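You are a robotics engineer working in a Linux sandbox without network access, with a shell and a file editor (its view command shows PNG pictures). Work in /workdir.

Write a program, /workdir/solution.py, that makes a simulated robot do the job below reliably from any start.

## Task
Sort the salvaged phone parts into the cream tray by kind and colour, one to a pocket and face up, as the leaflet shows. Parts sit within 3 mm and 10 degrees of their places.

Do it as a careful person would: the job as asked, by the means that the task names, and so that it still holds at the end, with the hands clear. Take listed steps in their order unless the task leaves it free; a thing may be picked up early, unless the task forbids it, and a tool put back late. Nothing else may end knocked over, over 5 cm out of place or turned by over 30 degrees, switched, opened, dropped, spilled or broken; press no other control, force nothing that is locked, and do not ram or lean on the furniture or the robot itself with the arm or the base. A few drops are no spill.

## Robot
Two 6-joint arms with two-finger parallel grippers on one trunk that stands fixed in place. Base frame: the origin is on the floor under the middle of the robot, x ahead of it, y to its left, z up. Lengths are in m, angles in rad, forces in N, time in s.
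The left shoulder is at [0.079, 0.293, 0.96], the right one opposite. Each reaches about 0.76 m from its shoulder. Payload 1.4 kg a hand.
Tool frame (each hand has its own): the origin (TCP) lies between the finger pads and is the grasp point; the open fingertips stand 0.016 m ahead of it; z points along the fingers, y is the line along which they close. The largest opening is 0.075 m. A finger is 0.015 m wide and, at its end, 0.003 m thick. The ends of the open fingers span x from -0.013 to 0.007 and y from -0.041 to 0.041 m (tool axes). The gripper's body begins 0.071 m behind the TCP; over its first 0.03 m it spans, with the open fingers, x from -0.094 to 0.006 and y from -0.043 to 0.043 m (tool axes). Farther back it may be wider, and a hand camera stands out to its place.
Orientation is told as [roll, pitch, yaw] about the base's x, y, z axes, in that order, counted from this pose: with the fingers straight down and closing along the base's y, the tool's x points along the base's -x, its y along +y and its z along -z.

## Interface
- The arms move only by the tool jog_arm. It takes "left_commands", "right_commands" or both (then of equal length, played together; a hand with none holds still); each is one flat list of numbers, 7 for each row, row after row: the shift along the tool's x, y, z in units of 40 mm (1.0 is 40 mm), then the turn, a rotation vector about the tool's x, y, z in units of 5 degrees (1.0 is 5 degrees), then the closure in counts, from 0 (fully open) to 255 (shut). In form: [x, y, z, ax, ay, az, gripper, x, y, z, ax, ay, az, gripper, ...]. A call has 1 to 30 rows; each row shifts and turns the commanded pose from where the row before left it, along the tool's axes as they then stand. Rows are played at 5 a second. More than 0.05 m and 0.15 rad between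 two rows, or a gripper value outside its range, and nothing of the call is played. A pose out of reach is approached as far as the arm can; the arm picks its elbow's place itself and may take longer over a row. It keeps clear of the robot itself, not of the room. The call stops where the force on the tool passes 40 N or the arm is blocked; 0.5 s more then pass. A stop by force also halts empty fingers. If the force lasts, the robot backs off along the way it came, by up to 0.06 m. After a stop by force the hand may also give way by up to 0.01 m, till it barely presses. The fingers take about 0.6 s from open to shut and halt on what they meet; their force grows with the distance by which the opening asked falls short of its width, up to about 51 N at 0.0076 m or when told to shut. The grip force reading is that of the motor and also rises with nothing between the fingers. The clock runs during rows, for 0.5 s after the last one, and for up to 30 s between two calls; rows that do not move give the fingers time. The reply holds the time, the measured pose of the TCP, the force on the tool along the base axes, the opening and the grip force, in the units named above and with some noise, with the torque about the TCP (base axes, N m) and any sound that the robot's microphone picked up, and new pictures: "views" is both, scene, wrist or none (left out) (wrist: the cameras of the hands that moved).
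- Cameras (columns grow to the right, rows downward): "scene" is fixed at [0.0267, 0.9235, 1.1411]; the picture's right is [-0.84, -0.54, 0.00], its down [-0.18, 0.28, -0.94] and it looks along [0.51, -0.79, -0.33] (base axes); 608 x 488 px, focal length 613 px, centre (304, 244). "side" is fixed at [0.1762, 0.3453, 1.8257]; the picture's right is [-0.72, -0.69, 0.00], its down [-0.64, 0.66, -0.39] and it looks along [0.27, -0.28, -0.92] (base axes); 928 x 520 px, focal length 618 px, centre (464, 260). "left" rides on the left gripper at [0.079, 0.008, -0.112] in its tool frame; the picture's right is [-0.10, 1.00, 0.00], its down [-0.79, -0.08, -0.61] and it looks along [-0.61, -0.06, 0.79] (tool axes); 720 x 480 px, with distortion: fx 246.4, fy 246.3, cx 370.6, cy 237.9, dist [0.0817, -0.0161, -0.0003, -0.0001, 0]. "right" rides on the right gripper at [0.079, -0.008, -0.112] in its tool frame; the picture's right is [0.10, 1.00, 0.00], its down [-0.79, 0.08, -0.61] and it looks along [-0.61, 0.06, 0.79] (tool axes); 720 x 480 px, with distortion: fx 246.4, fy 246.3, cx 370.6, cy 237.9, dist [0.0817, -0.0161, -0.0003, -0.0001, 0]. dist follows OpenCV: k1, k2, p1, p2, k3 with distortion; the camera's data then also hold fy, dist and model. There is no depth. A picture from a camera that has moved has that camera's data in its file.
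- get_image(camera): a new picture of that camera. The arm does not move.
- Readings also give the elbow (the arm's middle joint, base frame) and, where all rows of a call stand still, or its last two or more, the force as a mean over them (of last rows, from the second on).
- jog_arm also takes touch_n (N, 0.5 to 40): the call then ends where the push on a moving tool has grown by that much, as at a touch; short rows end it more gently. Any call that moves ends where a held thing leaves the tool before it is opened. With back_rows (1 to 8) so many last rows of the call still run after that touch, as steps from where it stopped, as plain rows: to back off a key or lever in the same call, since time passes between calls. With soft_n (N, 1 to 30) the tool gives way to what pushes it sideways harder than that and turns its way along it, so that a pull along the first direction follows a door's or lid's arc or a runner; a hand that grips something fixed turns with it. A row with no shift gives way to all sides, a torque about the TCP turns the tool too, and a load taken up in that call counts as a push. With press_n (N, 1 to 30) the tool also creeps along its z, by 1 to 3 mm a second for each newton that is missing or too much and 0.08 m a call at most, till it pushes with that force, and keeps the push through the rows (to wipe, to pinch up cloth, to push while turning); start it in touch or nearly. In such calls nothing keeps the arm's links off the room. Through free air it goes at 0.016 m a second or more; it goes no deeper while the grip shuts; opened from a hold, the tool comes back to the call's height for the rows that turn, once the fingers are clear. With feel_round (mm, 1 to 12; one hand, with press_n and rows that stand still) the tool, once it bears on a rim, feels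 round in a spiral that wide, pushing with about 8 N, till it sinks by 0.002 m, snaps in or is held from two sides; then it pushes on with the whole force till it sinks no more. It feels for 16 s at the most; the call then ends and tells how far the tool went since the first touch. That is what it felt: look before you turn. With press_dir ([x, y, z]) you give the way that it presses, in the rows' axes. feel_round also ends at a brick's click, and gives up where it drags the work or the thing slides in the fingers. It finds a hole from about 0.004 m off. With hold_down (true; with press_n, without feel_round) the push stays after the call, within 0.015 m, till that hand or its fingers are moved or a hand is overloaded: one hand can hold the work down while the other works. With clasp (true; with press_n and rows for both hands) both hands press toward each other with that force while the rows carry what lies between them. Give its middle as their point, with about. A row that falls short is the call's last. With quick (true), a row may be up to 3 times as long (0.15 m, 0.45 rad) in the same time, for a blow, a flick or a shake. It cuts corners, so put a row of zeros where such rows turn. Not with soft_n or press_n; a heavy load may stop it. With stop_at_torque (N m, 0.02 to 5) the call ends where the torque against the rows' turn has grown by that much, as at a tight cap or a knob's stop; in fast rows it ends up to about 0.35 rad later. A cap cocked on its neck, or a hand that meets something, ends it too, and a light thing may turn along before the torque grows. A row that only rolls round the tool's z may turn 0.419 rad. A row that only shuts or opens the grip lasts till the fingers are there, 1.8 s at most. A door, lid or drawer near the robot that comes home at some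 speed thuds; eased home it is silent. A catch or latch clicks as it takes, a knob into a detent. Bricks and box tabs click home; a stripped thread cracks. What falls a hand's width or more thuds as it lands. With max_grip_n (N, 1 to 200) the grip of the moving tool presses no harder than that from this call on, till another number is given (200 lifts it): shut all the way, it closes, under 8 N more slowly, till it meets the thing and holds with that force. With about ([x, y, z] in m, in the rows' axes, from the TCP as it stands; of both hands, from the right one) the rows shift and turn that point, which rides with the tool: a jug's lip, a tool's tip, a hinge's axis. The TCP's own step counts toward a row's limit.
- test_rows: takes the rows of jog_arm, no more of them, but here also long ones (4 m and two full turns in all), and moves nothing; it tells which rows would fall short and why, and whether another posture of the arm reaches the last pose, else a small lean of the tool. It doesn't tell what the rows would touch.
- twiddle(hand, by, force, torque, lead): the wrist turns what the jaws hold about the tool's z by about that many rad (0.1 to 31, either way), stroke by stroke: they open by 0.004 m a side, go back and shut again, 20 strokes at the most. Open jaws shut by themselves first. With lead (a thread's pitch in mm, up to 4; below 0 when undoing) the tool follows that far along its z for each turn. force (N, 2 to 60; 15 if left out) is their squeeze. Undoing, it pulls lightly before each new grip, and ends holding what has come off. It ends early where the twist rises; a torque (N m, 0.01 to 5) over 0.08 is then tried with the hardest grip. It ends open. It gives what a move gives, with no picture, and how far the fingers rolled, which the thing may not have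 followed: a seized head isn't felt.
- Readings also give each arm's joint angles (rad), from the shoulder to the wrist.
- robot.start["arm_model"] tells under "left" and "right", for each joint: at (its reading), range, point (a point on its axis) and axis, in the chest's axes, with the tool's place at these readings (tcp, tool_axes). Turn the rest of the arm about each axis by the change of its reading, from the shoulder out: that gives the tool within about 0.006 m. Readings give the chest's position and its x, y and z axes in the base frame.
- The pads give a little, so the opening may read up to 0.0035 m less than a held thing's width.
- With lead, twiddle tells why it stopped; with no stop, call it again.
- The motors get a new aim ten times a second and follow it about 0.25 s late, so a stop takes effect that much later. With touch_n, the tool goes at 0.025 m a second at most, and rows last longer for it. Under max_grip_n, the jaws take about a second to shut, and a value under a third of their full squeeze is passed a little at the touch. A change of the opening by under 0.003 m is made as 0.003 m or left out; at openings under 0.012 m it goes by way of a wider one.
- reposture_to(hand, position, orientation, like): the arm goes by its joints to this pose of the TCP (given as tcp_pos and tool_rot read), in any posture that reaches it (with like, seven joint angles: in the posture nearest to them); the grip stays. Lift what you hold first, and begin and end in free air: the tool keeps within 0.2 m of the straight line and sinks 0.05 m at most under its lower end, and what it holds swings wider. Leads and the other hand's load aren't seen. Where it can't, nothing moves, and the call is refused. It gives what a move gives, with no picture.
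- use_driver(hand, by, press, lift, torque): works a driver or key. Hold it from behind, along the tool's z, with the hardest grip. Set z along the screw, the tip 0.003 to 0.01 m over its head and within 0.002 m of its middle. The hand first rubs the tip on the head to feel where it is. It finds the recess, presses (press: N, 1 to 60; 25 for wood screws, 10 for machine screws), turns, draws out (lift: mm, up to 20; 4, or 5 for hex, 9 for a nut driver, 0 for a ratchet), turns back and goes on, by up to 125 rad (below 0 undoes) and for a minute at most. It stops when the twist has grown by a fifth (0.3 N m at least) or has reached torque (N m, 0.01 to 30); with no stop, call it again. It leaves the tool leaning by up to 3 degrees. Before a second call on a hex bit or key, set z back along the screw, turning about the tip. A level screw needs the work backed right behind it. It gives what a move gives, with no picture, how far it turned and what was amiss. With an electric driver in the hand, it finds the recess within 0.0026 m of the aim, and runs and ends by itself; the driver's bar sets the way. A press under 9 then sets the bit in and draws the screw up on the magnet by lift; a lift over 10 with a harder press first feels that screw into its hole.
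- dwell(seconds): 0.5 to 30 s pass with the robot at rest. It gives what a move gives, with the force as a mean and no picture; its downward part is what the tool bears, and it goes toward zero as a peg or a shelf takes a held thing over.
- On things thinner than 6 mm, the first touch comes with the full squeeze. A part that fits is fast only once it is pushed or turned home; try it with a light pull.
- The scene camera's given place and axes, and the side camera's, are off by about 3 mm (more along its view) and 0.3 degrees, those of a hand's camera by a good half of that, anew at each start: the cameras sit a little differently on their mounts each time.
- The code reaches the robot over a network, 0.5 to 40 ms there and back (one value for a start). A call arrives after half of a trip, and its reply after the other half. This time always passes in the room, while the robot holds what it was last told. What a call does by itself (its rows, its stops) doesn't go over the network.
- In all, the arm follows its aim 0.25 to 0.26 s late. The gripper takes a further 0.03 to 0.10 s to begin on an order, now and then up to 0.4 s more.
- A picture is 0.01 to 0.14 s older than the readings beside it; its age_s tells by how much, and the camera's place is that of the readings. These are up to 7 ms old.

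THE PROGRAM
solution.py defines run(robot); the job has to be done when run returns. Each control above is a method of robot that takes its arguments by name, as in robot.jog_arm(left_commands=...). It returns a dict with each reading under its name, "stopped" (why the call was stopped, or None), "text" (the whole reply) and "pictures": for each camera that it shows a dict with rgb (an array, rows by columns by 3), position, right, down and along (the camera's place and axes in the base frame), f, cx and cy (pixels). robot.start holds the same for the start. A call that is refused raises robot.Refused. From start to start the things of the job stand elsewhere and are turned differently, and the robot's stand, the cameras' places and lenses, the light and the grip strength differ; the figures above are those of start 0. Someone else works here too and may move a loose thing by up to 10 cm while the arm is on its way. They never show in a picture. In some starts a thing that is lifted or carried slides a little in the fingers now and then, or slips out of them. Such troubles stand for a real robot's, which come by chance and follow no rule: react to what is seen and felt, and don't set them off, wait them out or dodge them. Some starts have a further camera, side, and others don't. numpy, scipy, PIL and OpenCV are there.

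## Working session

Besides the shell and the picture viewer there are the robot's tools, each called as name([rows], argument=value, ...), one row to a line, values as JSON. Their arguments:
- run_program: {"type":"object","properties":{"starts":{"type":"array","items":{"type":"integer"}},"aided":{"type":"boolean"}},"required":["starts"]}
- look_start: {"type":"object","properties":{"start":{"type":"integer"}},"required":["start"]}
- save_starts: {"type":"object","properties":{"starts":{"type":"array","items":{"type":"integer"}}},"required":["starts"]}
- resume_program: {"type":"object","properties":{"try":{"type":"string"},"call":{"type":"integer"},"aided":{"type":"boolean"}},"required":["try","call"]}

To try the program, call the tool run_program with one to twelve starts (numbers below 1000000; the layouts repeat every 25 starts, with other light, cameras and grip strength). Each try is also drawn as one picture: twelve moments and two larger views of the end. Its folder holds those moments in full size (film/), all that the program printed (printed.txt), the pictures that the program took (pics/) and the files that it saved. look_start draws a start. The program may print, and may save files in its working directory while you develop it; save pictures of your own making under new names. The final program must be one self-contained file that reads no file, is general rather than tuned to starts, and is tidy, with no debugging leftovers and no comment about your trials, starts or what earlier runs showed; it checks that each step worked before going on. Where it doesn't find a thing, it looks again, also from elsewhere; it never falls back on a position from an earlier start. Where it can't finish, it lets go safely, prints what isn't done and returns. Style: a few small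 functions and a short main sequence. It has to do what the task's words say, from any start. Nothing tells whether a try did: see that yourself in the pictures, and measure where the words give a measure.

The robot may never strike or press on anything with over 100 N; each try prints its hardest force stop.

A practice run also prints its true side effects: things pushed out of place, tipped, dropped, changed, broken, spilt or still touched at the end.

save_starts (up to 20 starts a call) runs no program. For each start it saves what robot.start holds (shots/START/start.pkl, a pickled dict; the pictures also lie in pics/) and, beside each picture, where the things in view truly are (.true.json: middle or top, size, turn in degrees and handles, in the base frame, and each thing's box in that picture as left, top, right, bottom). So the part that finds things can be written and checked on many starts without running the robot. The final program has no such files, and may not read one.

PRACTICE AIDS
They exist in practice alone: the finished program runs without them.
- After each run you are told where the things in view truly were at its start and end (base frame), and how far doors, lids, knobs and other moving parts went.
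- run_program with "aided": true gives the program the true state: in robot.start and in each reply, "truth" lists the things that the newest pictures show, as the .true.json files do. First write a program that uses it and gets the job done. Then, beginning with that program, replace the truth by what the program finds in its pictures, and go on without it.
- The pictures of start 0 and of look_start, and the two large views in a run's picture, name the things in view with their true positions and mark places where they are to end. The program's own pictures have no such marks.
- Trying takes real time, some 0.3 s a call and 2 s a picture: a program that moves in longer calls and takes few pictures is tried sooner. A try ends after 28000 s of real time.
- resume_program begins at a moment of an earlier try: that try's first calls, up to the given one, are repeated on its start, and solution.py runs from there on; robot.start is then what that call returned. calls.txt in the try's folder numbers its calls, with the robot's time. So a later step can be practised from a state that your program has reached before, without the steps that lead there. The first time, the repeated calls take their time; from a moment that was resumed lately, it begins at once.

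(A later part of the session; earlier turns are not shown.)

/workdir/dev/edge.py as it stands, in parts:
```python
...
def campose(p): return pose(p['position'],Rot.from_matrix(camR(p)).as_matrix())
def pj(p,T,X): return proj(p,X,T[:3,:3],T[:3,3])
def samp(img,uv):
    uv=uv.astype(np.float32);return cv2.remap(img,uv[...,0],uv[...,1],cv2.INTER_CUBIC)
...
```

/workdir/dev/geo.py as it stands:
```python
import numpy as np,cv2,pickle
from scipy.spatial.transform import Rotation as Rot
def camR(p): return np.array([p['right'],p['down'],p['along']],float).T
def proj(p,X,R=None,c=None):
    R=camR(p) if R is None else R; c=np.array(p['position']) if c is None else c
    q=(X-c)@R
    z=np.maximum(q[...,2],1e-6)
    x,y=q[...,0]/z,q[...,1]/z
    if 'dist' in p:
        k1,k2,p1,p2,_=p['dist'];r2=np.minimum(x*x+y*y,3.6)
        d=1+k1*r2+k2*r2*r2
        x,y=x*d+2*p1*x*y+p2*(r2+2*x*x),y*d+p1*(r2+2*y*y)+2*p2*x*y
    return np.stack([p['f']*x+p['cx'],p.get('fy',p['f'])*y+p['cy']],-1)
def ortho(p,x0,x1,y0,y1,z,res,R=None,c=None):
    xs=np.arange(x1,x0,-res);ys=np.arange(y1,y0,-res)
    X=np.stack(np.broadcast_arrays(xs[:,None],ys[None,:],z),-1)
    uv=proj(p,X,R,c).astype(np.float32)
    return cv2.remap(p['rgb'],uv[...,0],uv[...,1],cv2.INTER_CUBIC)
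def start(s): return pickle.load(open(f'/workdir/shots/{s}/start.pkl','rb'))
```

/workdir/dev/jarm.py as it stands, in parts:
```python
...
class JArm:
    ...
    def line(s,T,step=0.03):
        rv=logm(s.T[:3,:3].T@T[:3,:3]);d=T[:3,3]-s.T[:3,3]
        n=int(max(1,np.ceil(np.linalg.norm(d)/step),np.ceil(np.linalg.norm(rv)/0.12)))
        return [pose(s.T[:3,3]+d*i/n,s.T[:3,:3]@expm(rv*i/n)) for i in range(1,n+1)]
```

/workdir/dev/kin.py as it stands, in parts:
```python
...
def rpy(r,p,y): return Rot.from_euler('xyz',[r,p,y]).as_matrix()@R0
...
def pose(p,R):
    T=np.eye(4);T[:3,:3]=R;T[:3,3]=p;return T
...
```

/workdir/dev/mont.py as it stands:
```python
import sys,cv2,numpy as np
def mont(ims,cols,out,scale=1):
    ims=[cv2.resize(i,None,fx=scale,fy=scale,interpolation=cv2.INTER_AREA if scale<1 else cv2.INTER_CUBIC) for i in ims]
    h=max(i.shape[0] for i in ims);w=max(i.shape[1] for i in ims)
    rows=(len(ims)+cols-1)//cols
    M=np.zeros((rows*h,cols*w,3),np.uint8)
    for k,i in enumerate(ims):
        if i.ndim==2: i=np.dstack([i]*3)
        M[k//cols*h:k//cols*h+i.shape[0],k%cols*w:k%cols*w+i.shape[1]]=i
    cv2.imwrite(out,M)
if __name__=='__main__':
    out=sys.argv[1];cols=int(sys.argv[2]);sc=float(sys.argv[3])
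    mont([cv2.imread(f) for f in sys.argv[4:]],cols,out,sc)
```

View /workdir/dev/m1.png

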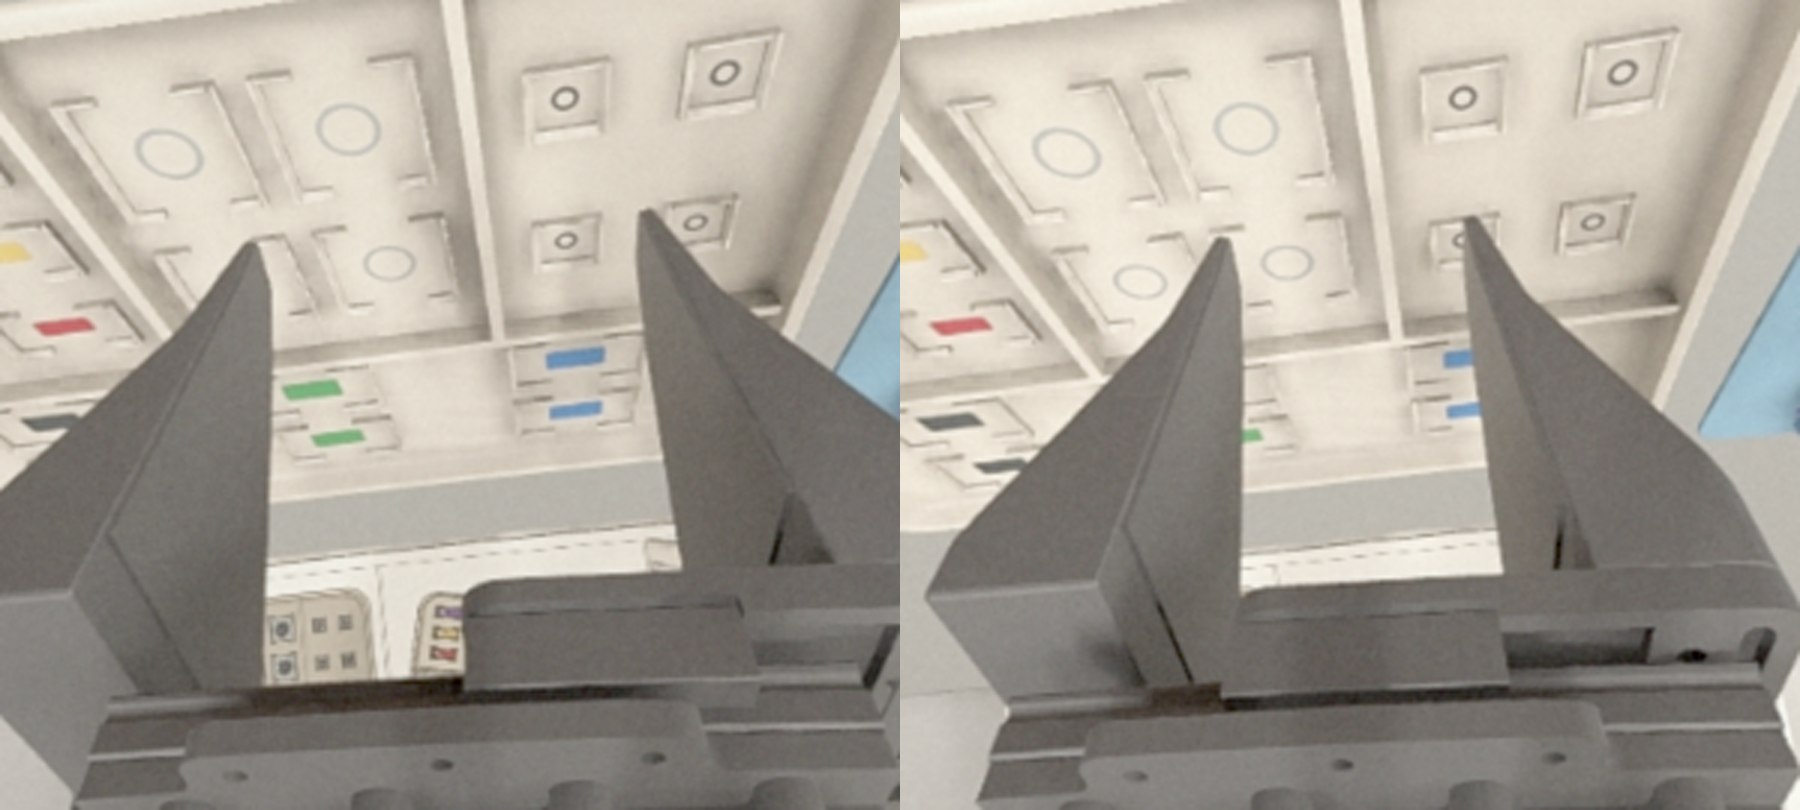

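View /workdir/dev/m2.png

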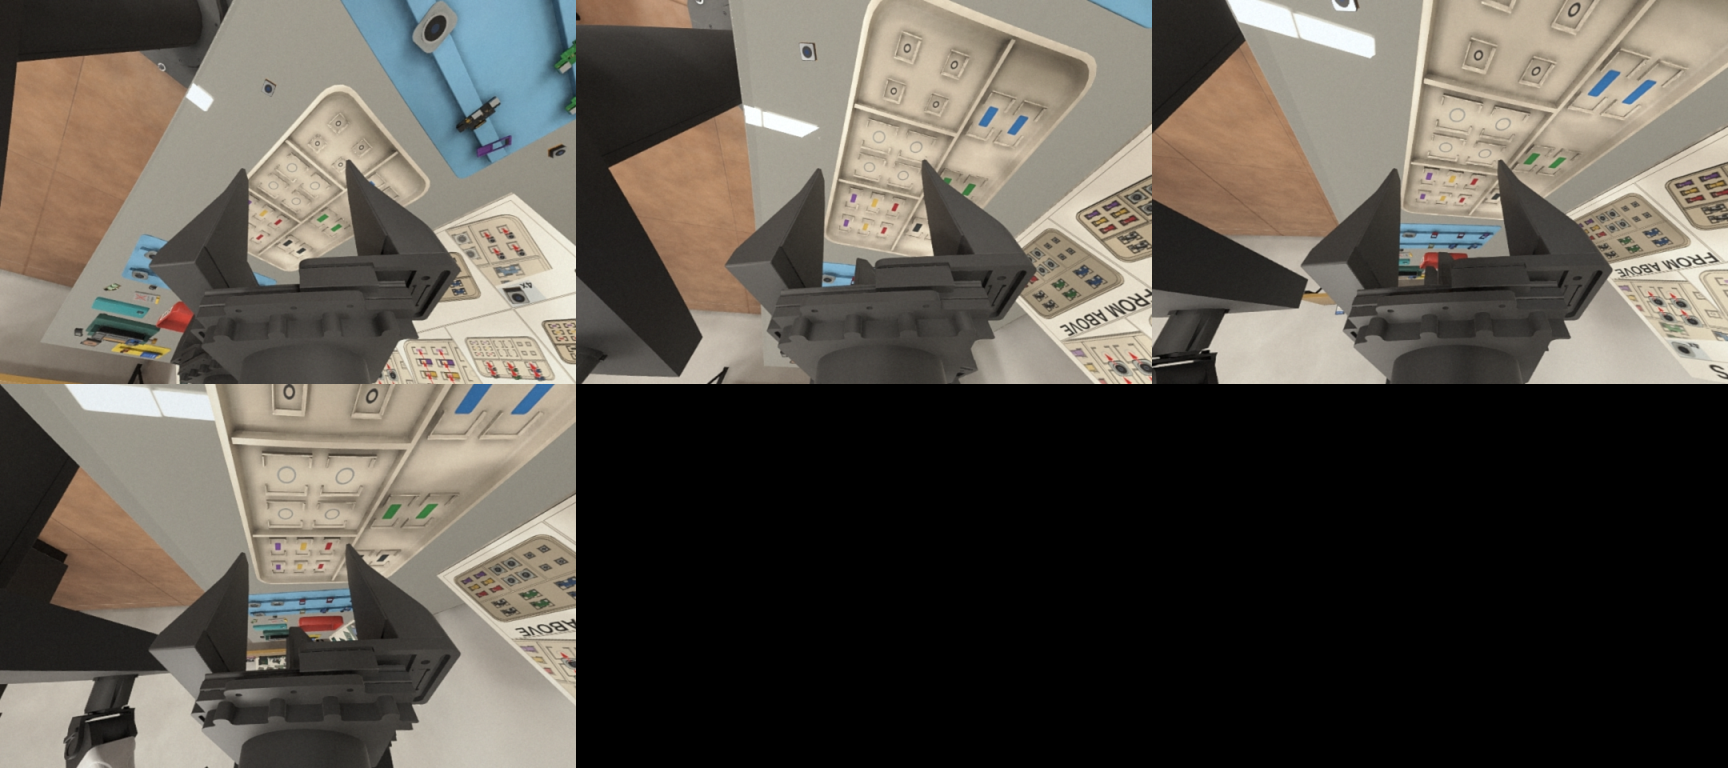

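```bash
cd /workdir/dev; cat t8.py | head -40; cat > a5.py <<'E'
import pickle,numpy as np,cv2
from mont import mont
st,LOG=pickle.load(open('/workdir/runs/006_start2/log.pkl','rb'))
ims=[]
for i in(48,50,52,54):
    im=np.clip((LOG[i]['o']['pictures']['left']['rgb'][190:250,290:460,::-1]/255.)**0.55*255,0,255).astype(np.uint8)
    im=cv2.resize(im,None,fx=10,fy=10,interpolation=cv2.INTER_CUBIC)
    for u in range(290,460,10): cv2.line(im,((u-290)*10+5,0),((u-290)*10+5,12),(0,0,255));cv2.putText(im,str(u),((u-290)*10,25),0,0.4,(0,0,255))
    for v in range(190,250,10): cv2.line(im,(0,(v-190)*10+5),(1700,(v-190)*10+5),(0,200,255));cv2.putText(im,str(v),(5,(v-190)*10+20),0,0.4,(0,0,255))
    ims.append(im[50:520])
mont(ims[:3],1,'m1.png',1)
E
python a5.py
```

```text
from edge import *
import pickle
from scipy.optimize import least_squares
st,LOG=pickle.load(open('/workdir/runs/006_start2/log.pkl','rb'))
O=pose([0.4807,0.0606,0.723],np.eye(3));P,N,ids=traymodel();V=[]
OFF={'left':np.array([-12,28,-18,11,14,-50])*1e-3,'right':np.array([4,-19,51,-62,0,8])*1e-3}
for h in('left','right'):
    mask=cv2.imread(f'mask_{h}.png',0);K=Kin(st,h)
    for i,l in enumerate(LOG):
        if l['h']!=h or l['tag'] not in('tray','fing'): continue
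        p=l['o']['pictures'][h];X=np.linalg.inv(K.fk(l['mq']))@campose(p)
        T=np.linalg.inv(O)@K.fk(l['mq']+OFF[h])@X
        T,e,ok,m,n=refine(p,T,P,N,ids,mask,(7,5,3,2,2))
        V.append(dict(i=i,h=h,p=p,T=T,ok=ok,m=m,n=n,X=X,l=l,K=K,mask=mask))
def model(g):
    lab=[(x,y,g[0],g[1]) for x in(86.9,g[2]) for y in(100.3,0,-100.3)]+[(x,y,g[3],g[4]) for x in g[5:8] for y in g[8:10]]
    rg=[(x,y,g[10]) for x in g[11:13] for y in g[13:15]]+[(x,y,g[15]) for x in g[11:13] for y in g[16:18]]
    return traymodel(lab,rg)
g=np.array([10.6,21,47.85,6.6,16.8,-7.5,-42.65,-77.8,-65.3,-124.45,7.6,-17.5,-68.75,43.1,-2.95,3,135.6,97.35,0,0,0,0])
def cam(p,g):
    p=dict(p);p['cx']+=g[18];p['cy']+=g[19];p['f']+=g[20];p['fy']+=g[21];return p
for rnd in range(3):
    def res(x):
        P,N,_=model(x[:22]);return np.concatenate([((v['m']-pj(cam(v['p'],x),moved(v['T'],x[22+6*k:28+6*k]*1e-3),P))*v['n']).sum(1)[v['ok']] for k,v in enumerate(V)]+[x[22:]*0.01])
    r=least_squares(res,np.r_[g,np.zeros(6*len(V))],loss='cauchy',f_scale=0.3,max_nfev=8);g=r.x[:22];print(g,np.median(np.abs(r.fun)))
    P,N,_=model(g)
    for k,v in enumerate(V):
        v['T'],v['e'],v['ok'],v['m'],v['n']=refine(cam(v['p'],g),moved(v['T'],r.x[22+6*k:28+6*k]*1e-3),P,N,ids,v['mask'],(2,2))
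for v in V:
    l=v['l'];K=v['K'];tt=O@v['T']@np.linalg.inv(v['X']);q=K.ik(tt,l['mq'])[0];v['pc']=cam(v['p'],g)
    print(v['i'],v['h'][0],v['ok'].sum(),'%.2f'%np.median(np.abs(v['e'][v['ok']])),'dq',np.round((q-l['mq'])*1e3),'lag',np.round((l['q']-l['mq'])*1e3),np.round(l['mq'],2))
pickle.dump(V,open('trayviews.pkl','wb'))
```

View /workdir/dev/m1.png

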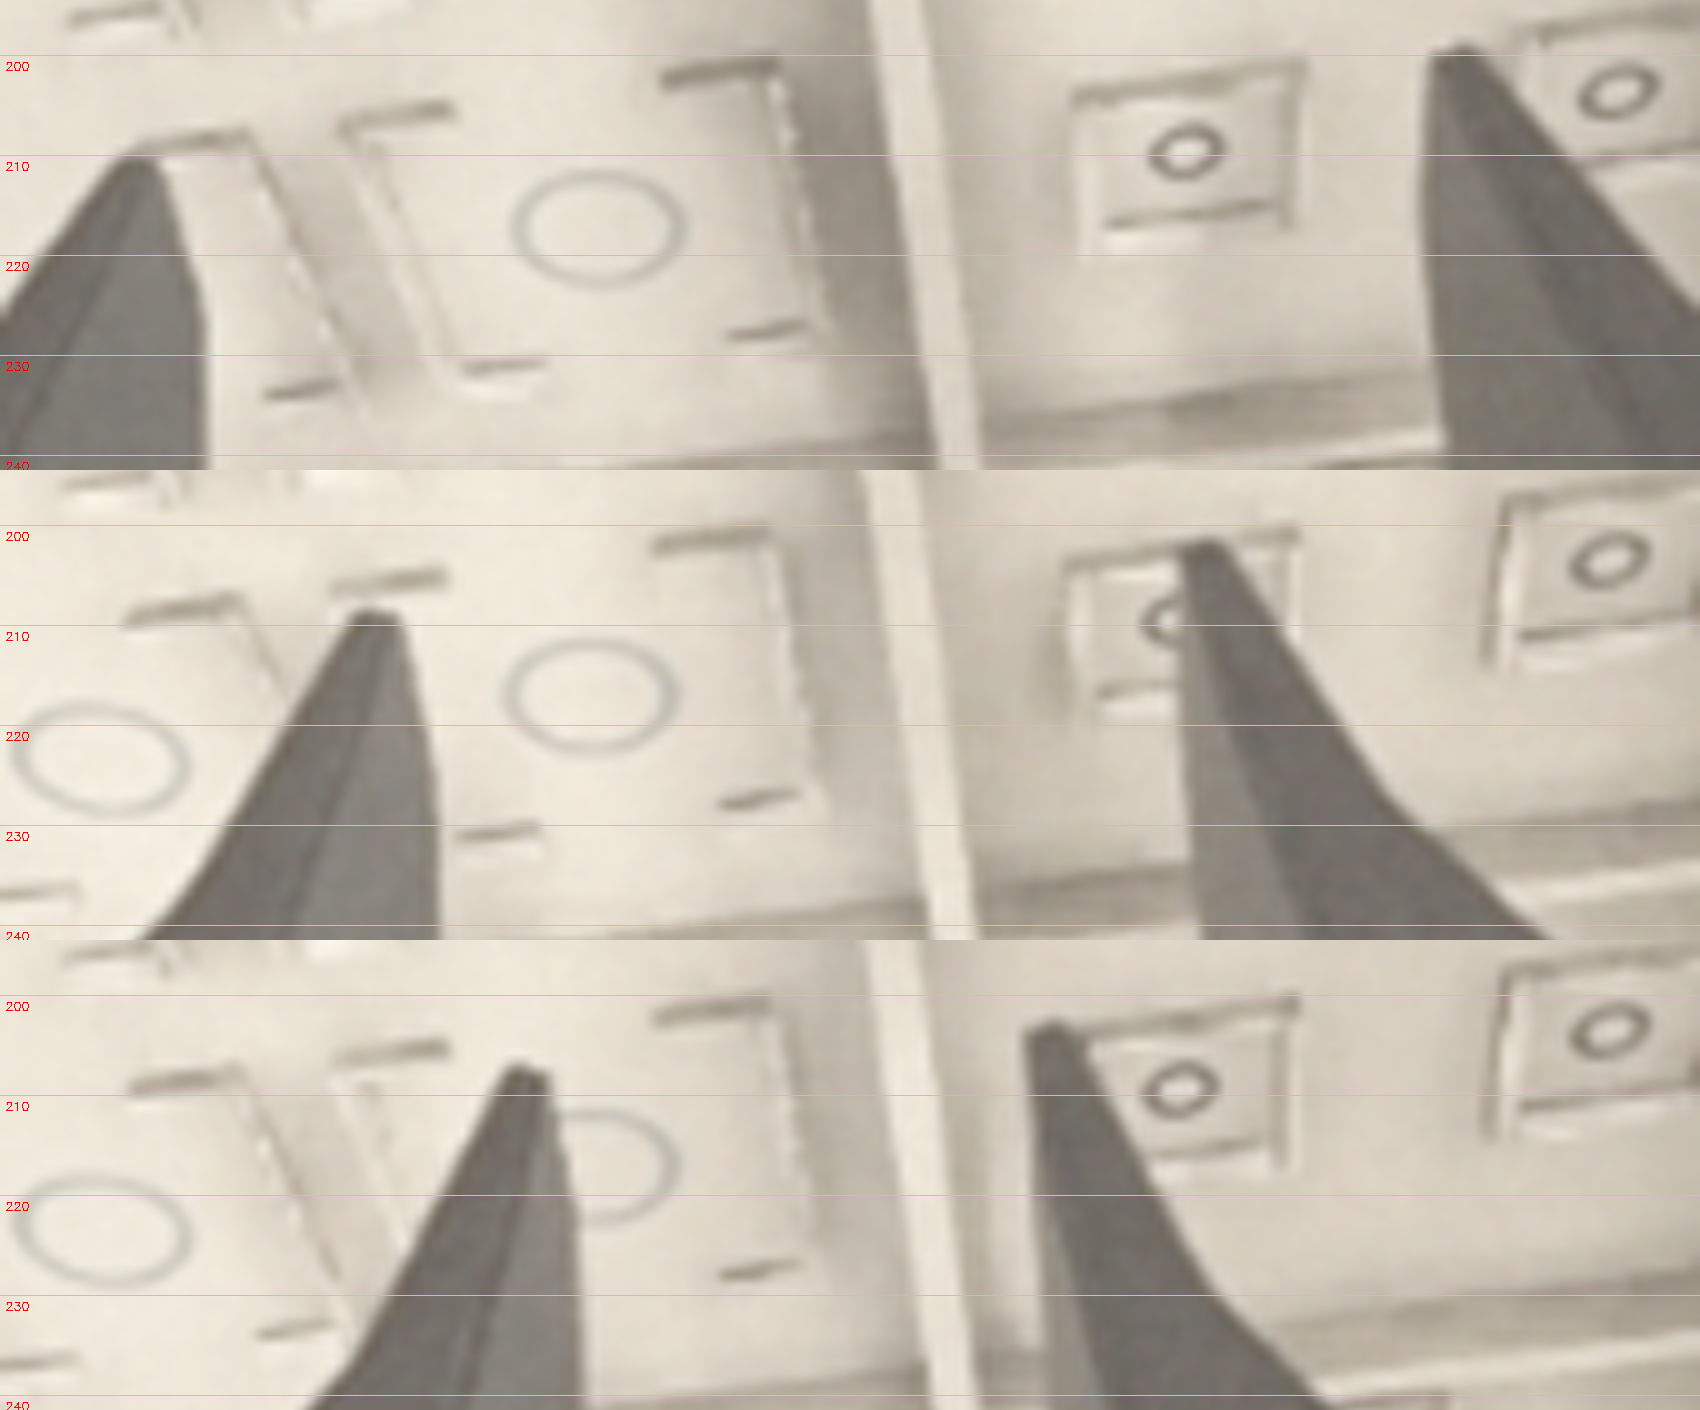

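```bash
cd /workdir/dev; cat > a6.py <<'E'
import pickle,numpy as np,cv2
from edge import *
st,LOG=pickle.load(open('/workdir/runs/006_start2/log.pkl','rb'))
for h,ids in(('left',range(48,55)),('right',range(81,88))):
    Xs=[np.linalg.inv(pose(LOG[i]['o'][h+'_tcp_pos'],rpy(*LOG[i]['o'][h+'_tool_rot'])))@campose(LOG[i]['o']['pictures'][h]) for i in ids]
    X=Xs[0];print(h,np.round(X,4));c=X[:3,3]
    W=np.array([LOG[i]['o'][h+'_grip_width'] for i in ids]);t=np.arange(-0.75,0.75,0.0005)
    for phi in np.r_[np.arange(0.50,0.66,0.01),np.arange(0.68,1.12,0.04)]:
        d=np.array([-np.sin(phi),0,np.cos(phi)]);E=[]
        for i,w in zip(ids,W):
            p=LOG[i]['o']['pictures'][h];g=samp(cv2.GaussianBlur(p['rgb'].mean(2).astype(np.float32),(0,0),0.5),pj(p,X,c+d*0.1+np.outer(t,[0,.1,0]))[None])[0]
            dark=g<np.percentile(g,90)*0.5+5;k=np.nonzero(np.diff(dark.astype(int)))[0]
            runs=[(a,b) for a,b in zip(k[:-1],k[1:]) if dark[a+1]];runs=sorted(sorted(runs,key=lambda r:r[0]-r[1])[:2])
            if len(runs)<2: E.append([np.nan]*4);continue
            G=np.abs(np.gradient(cv2.GaussianBlur(g[None],(0,0),3)[0]))
            E.append([t[max(a-12,0)+G[max(a-12,0):a+12].argmax()] for r in runs for a in r])
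        E=np.array(E);out=[]
        for j,s in enumerate((-1,-1,1,1)):
            ok=np.isfinite(E[:,j])
            if j in(1,2): ok&=(s*W/2-c[1])*s>0.004
            if ok.sum()<4: out+=[np.nan]*4;continue
            for it in range(2):
                a,b=np.polyfit(s*W[ok]/2,E[ok,j],1);r=E[:,j]-a*s*W/2-b
                if np.nanmax(np.abs(r[ok]))>0.002: ok[np.nanargmax(np.where(ok,np.abs(r),0))]=False
            rho=1/a;P=c+d*rho+[0,b*rho,0];out+=list(P*1e3)+[r[ok].std()*246]
        print('%.2f'%phi,' | '.join(' '.join('%6.1f'%v for v in out[4*j:4*j+4]) for j in range(4)))
E
python a6.py 2>/dev/null
```

```text
left [[-0.097 -0.786 -0.61   0.08 ]
 [ 0.995 -0.076 -0.059  0.008]
 [-0.    -0.613  0.79  -0.113]
 [ 0.     0.     0.     1.   ]]
0.50 7714.7 9361.1 -14087.7    0.2 | 5211.9 6184.2 -9506.5    0.1 | 1966.1 -1566.0 -3564.9    0.6 | -6469.4 5853.8 11876.0    0.4
0.51  106.8   49.6 -160.4   19.4 |  105.5   47.6 -158.1   18.5 | 3043.3 -2433.1 -5410.1    0.4 | -559.5  554.4 1030.7    0.6
0.52 6622.5 7586.5 -11539.3    0.3 | 11367.4 12824.9 -19826.3    0.2 | -1838.0 1464.4 3237.4    0.3 | -2963.1 2578.1 5202.5    0.5
0.53  -72.3   34.2  147.4    8.4 | -109.3   45.6  210.6    7.5 | -1749.4 1354.3 3009.8    0.2 | -1004.2  892.9 1737.9    0.5
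0.54    6.7   -4.5    9.8    0.1 |    3.4   -1.3   15.3    0.0 | 2996.4 -2174.6 -4977.9    0.2 | -1145.4 1002.8 1931.7    0.6
0.55   60.7   32.0  -81.1   23.7 |   60.8   33.7  -81.2   23.4 |  110.7  -48.8 -162.5    8.2 |  123.7  -64.8 -183.8   11.3
0.56   49.9   19.1  -64.5   24.3 |   48.9   21.6  -62.9   24.4 |  113.3  -50.6 -165.6    7.6 |  124.7  -64.6 -183.8   12.1
0.57    6.8   -5.9    1.6    0.1 |   -1.5   -1.1   14.7    0.1 |  137.0  -45.2 -201.5    5.1 |  121.7  -42.6 -177.6   16.4
0.58    6.5   -6.5   -0.4    0.1 |   -3.4   -1.2   14.8    0.1 |  152.6  -57.2 -223.4    3.5 |  111.9  -39.3 -161.2   15.3
0.59    6.5   -6.9   -2.8    0.1 |   -5.1   -1.2   14.6    0.2 |  142.8  -46.3 -206.3    5.6 |  160.2  -58.2 -232.3   12.0
0.60    7.6   -6.9   -6.8    0.2 |   -6.7   -1.3   14.1    0.1 |  144.5  -46.5 -206.9    4.8 |  173.6  -69.6 -249.3    7.1
0.61    6.1   -7.9   -6.9    0.2 |   -7.3   -1.2   12.3    0.2 |   -7.3   -1.0   12.3    0.1 |    6.6    5.5   -7.6    0.1
0.62  146.5   89.7 -205.7    9.9 |  137.9   72.7 -193.7   11.3 |   53.2  -19.4  -75.1   11.8 |   39.6   -8.6  -55.9   10.4
0.63    7.1   -8.4  -12.5    0.2 |   -9.3   -1.2    9.9    0.1 |   -8.9   -1.1    9.4    0.0 |  189.2  -70.2 -262.4    8.8
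0.64    7.6   -8.8  -15.3    0.2 |  -10.3   -1.2    8.7    0.1 |  211.0  -73.8 -288.6    2.0 |  300.9 -149.0 -409.3    3.7
0.65    6.7   -9.9  -16.2    0.1 |  -11.3   -1.2    7.5    0.1 |  254.8  -87.2 -342.5    1.6 | -3844.9 2499.4 5050.4    0.2
0.66    7.4  -10.5  -19.0    0.1 |  -12.4   -1.2    6.4    0.1 |  -11.7   -1.1    5.6    0.1 |    6.6    8.8  -18.1    0.2
0.68    6.6  -12.5  -21.8    0.2 |  -14.7   -1.2    4.5    0.2 |  -13.8   -1.1    3.4    0.2 |    5.8   10.5  -20.8    0.1
0.72    7.3  -15.1  -29.7    0.2 |  -18.0   -1.2   -0.8    0.2 |  -17.6   -1.0   -1.3    0.2 |  139.1  -51.7 -180.0   26.4
0.76    7.2  -17.9  -36.0    0.3 |  -22.5   -1.6   -4.8    0.2 |  -22.4   -0.7   -4.9    0.1 |    6.1   16.2  -34.9    0.3
0.80    8.2  -19.6  -42.9    0.3 |  -26.8   -2.0   -8.9    0.2 |  -25.9   -0.5   -9.7    0.1 |    6.6   18.4  -41.4    0.1
0.84    7.0  -22.7  -47.2    0.3 |  -30.5   -2.2  -13.6    0.1 |  -30.4   -0.1  -13.7    0.1 |    6.4   20.8  -46.7    0.2
0.88    7.1  -24.8  -52.4    0.1 |  -33.9   -2.3  -18.5    0.1 |  -34.0    0.0  -18.4    0.0 |    5.6   22.7  -51.2    0.1
0.92    6.7  -26.2  -56.9    0.1 |  -37.8   -2.6  -23.0    0.1 |  -36.7    0.1  -23.8    0.0 |    4.4   23.9  -55.1    0.2
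0.96    6.8  -26.1  -61.4    0.1 |  -42.4   -3.1  -27.0    0.1 |  -42.4    0.7  -27.0    0.1 |    4.2   24.0  -59.6    0.2
1.00    nan    nan    nan    nan |    nan    nan    nan    nan |    nan    nan    nan    nan |    nan    nan    nan    nan
1.04  -24.2  -41.3  -51.5    0.5 |   32.6   25.3  -84.9    3.2 |    nan    nan    nan    nan |   -0.8   27.7  -65.2    0.3
1.08  -58.8  -59.0  -38.5    0.9 |   30.9   25.3  -86.5    3.3 |    nan    nan    nan    nan |  -14.3   33.3  -62.3    0.4
1.12    nan    nan    nan    nan |    nan    nan    nan    nan |    nan    nan    nan    nan |    nan    nan    nan    nan
right [[ 0.099 -0.787 -0.609  0.079]
 [ 0.995  0.079  0.06  -0.007]
 [ 0.001 -0.612  0.791 -0.113]
 [ 0.     0.     0.     1.   ]]
0.50 -6264.4 3885.6 11498.7    0.2 | -2693.1 1918.5 4961.5    0.1 | 1102.6 -780.9 -1986.5    0.3 | 3511.4 -2661.6 -6395.9    0.3
0.51 2099.8 -1209.2 -3725.6    0.9 | -4007.2 2738.2 7192.3    0.1 | 4344.9 -3044.3 -7739.2    0.2 | 3950.2 -2907.3 -7033.6    0.1
0.52  153.7  -14.5 -243.3    0.2 |   50.5   22.1  -63.1   11.1 | -1323.2  798.1 2336.2    0.9 | -4803.9 3152.7 8415.3    0.2
0.53   36.9   13.8  -41.0   14.0 |   52.2   18.6  -67.1    9.6 | -1343.4  778.8 2314.8    1.0 | 8236.2 -5160.0 -14035.0    0.1
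0.54    5.5   -3.4    9.7    0.1 |    1.5    0.2   16.4    0.3 |    1.0    0.8   17.3    0.2 |    5.3    5.1   10.1    0.6
0.55    5.3   -3.9    7.4    0.1 |   -0.7    0.5   17.0    0.1 |   -0.3    0.6   16.4    0.1 |    6.1    5.0    6.1    0.2
0.56  139.5   17.1 -209.4   10.3 |  120.7   13.2 -179.4    9.4 |   -0.5   -0.4   13.9    0.5 |   -3.9   11.2   19.3    1.6
0.57  -89.1  -34.2  149.4    6.1 |  -30.7   -1.0   58.2    3.5 |   -7.3    0.7   21.7    1.6 |   -1.4   10.2   12.5    1.3
0.58    5.4   -5.2   -0.6    0.1 |   -5.6    0.5   16.3    0.1 |   -5.0    0.5   15.3    0.1 |    6.8    6.3   -2.7    0.3
0.59    5.4   -5.6   -2.9    0.1 |   -6.5    0.6   14.8    0.1 |   -5.9    0.4   13.9    0.0 |    6.0    6.9   -3.8    0.2
0.60    5.4   -6.0   -5.3    0.1 |   -8.3    0.5   14.7    0.2 |   -7.5    0.6   13.6    0.1 |    6.0    7.3   -6.2    0.1
0.61    5.5   -6.4   -7.8    0.1 |   -9.6    0.4   13.9    0.1 |   -8.8    0.7   12.8    0.1 |    6.0    7.8   -8.5    0.1
0.62    5.5   -6.8   -9.9    0.1 |  -23.2   -3.6   30.3    0.6 |   -9.8    0.7   11.5    0.1 |    5.9    8.3  -10.4    0.1
0.63    6.1   -7.3  -12.9    0.1 |  -25.7   -4.2   30.7    0.5 |  -11.1    0.8   10.7    0.1 |    7.0    8.6  -14.1    0.3
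0.64    5.6   -8.4  -14.3    0.1 |  -29.2   -4.7   32.4    0.8 |  -12.4    0.8    9.9    0.2 |    6.3    9.8  -15.3    0.2
0.65    5.7   -9.2  -16.4    0.2 |  -32.2   -5.2   33.5    0.8 |  -13.5    0.9    8.8    0.2 |    6.2   10.9  -17.1    0.1
0.66    5.6  -10.0  -18.3    0.1 |  -13.9    0.7    6.9    0.1 |  -14.6    0.9    7.7    0.1 |    6.1   11.5  -18.9    0.2
0.68    5.7  -11.6  -22.2    0.2 |  -15.8    0.7    4.3    0.1 |  -16.3    0.8    5.0    0.1 |    6.5   13.1  -23.3    0.1
0.72    5.5  -14.5  -29.1    0.1 |  -20.0    0.6   -0.0    0.1 |  -20.5    1.0    0.6    0.1 |    6.3   16.1  -30.0    0.2
0.76    5.6  -17.1  -35.7    0.2 |  -24.6    0.2   -3.8    0.1 |  -24.9    1.4   -3.6    0.1 |    6.2   18.9  -36.3    0.2
0.80    5.5  -19.6  -41.5    0.1 |  -27.6    0.1   -9.4    0.1 |  -28.1    1.5   -8.9    0.1 |    6.6   21.1  -42.5    0.1
0.84    5.3  -21.9  -46.8    0.1 | -105.9  -19.0   52.8    2.1 |  -32.2    1.8  -13.2    0.1 |    6.3   23.6  -47.7    0.2
0.88    4.1  -23.6  -51.0    0.1 | -125.2  -22.7   55.9    2.3 |  -36.5    2.1  -17.4    0.1 |    6.3   25.6  -52.8    0.2
0.92    3.7  -23.9  -55.5    0.2 |  -40.1   -0.7  -22.2    0.0 |  -40.7    2.6  -21.7    0.1 |    5.9   26.1  -57.2    0.1
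0.96    3.4  -24.1  -60.0    0.2 |  -44.1   -0.9  -26.7    0.1 |  -45.0    2.8  -26.0    0.1 |    4.0   26.2  -60.4    0.2
1.00    3.3  -24.0  -64.3    0.1 |   33.3   32.9  -83.5    1.5 |  158.0  -76.2 -163.6    5.4 | 1045.2 -756.4 -733.3    4.5
1.04    2.4  -24.3  -67.9    0.1 |    nan    nan    nan    nan |  296.1 -122.8 -240.3    0.6 |  -76.4   71.9  -21.7    0.3
1.08    nan    nan    nan    nan |    nan    nan    nan    nan |    nan    nan    nan    nan |    nan    nan    nan    nan
1.12    nan    nan    nan    nan |    nan    nan    nan    nan |    nan    nan    nan    nan |    nan    nan    nan    nan
```

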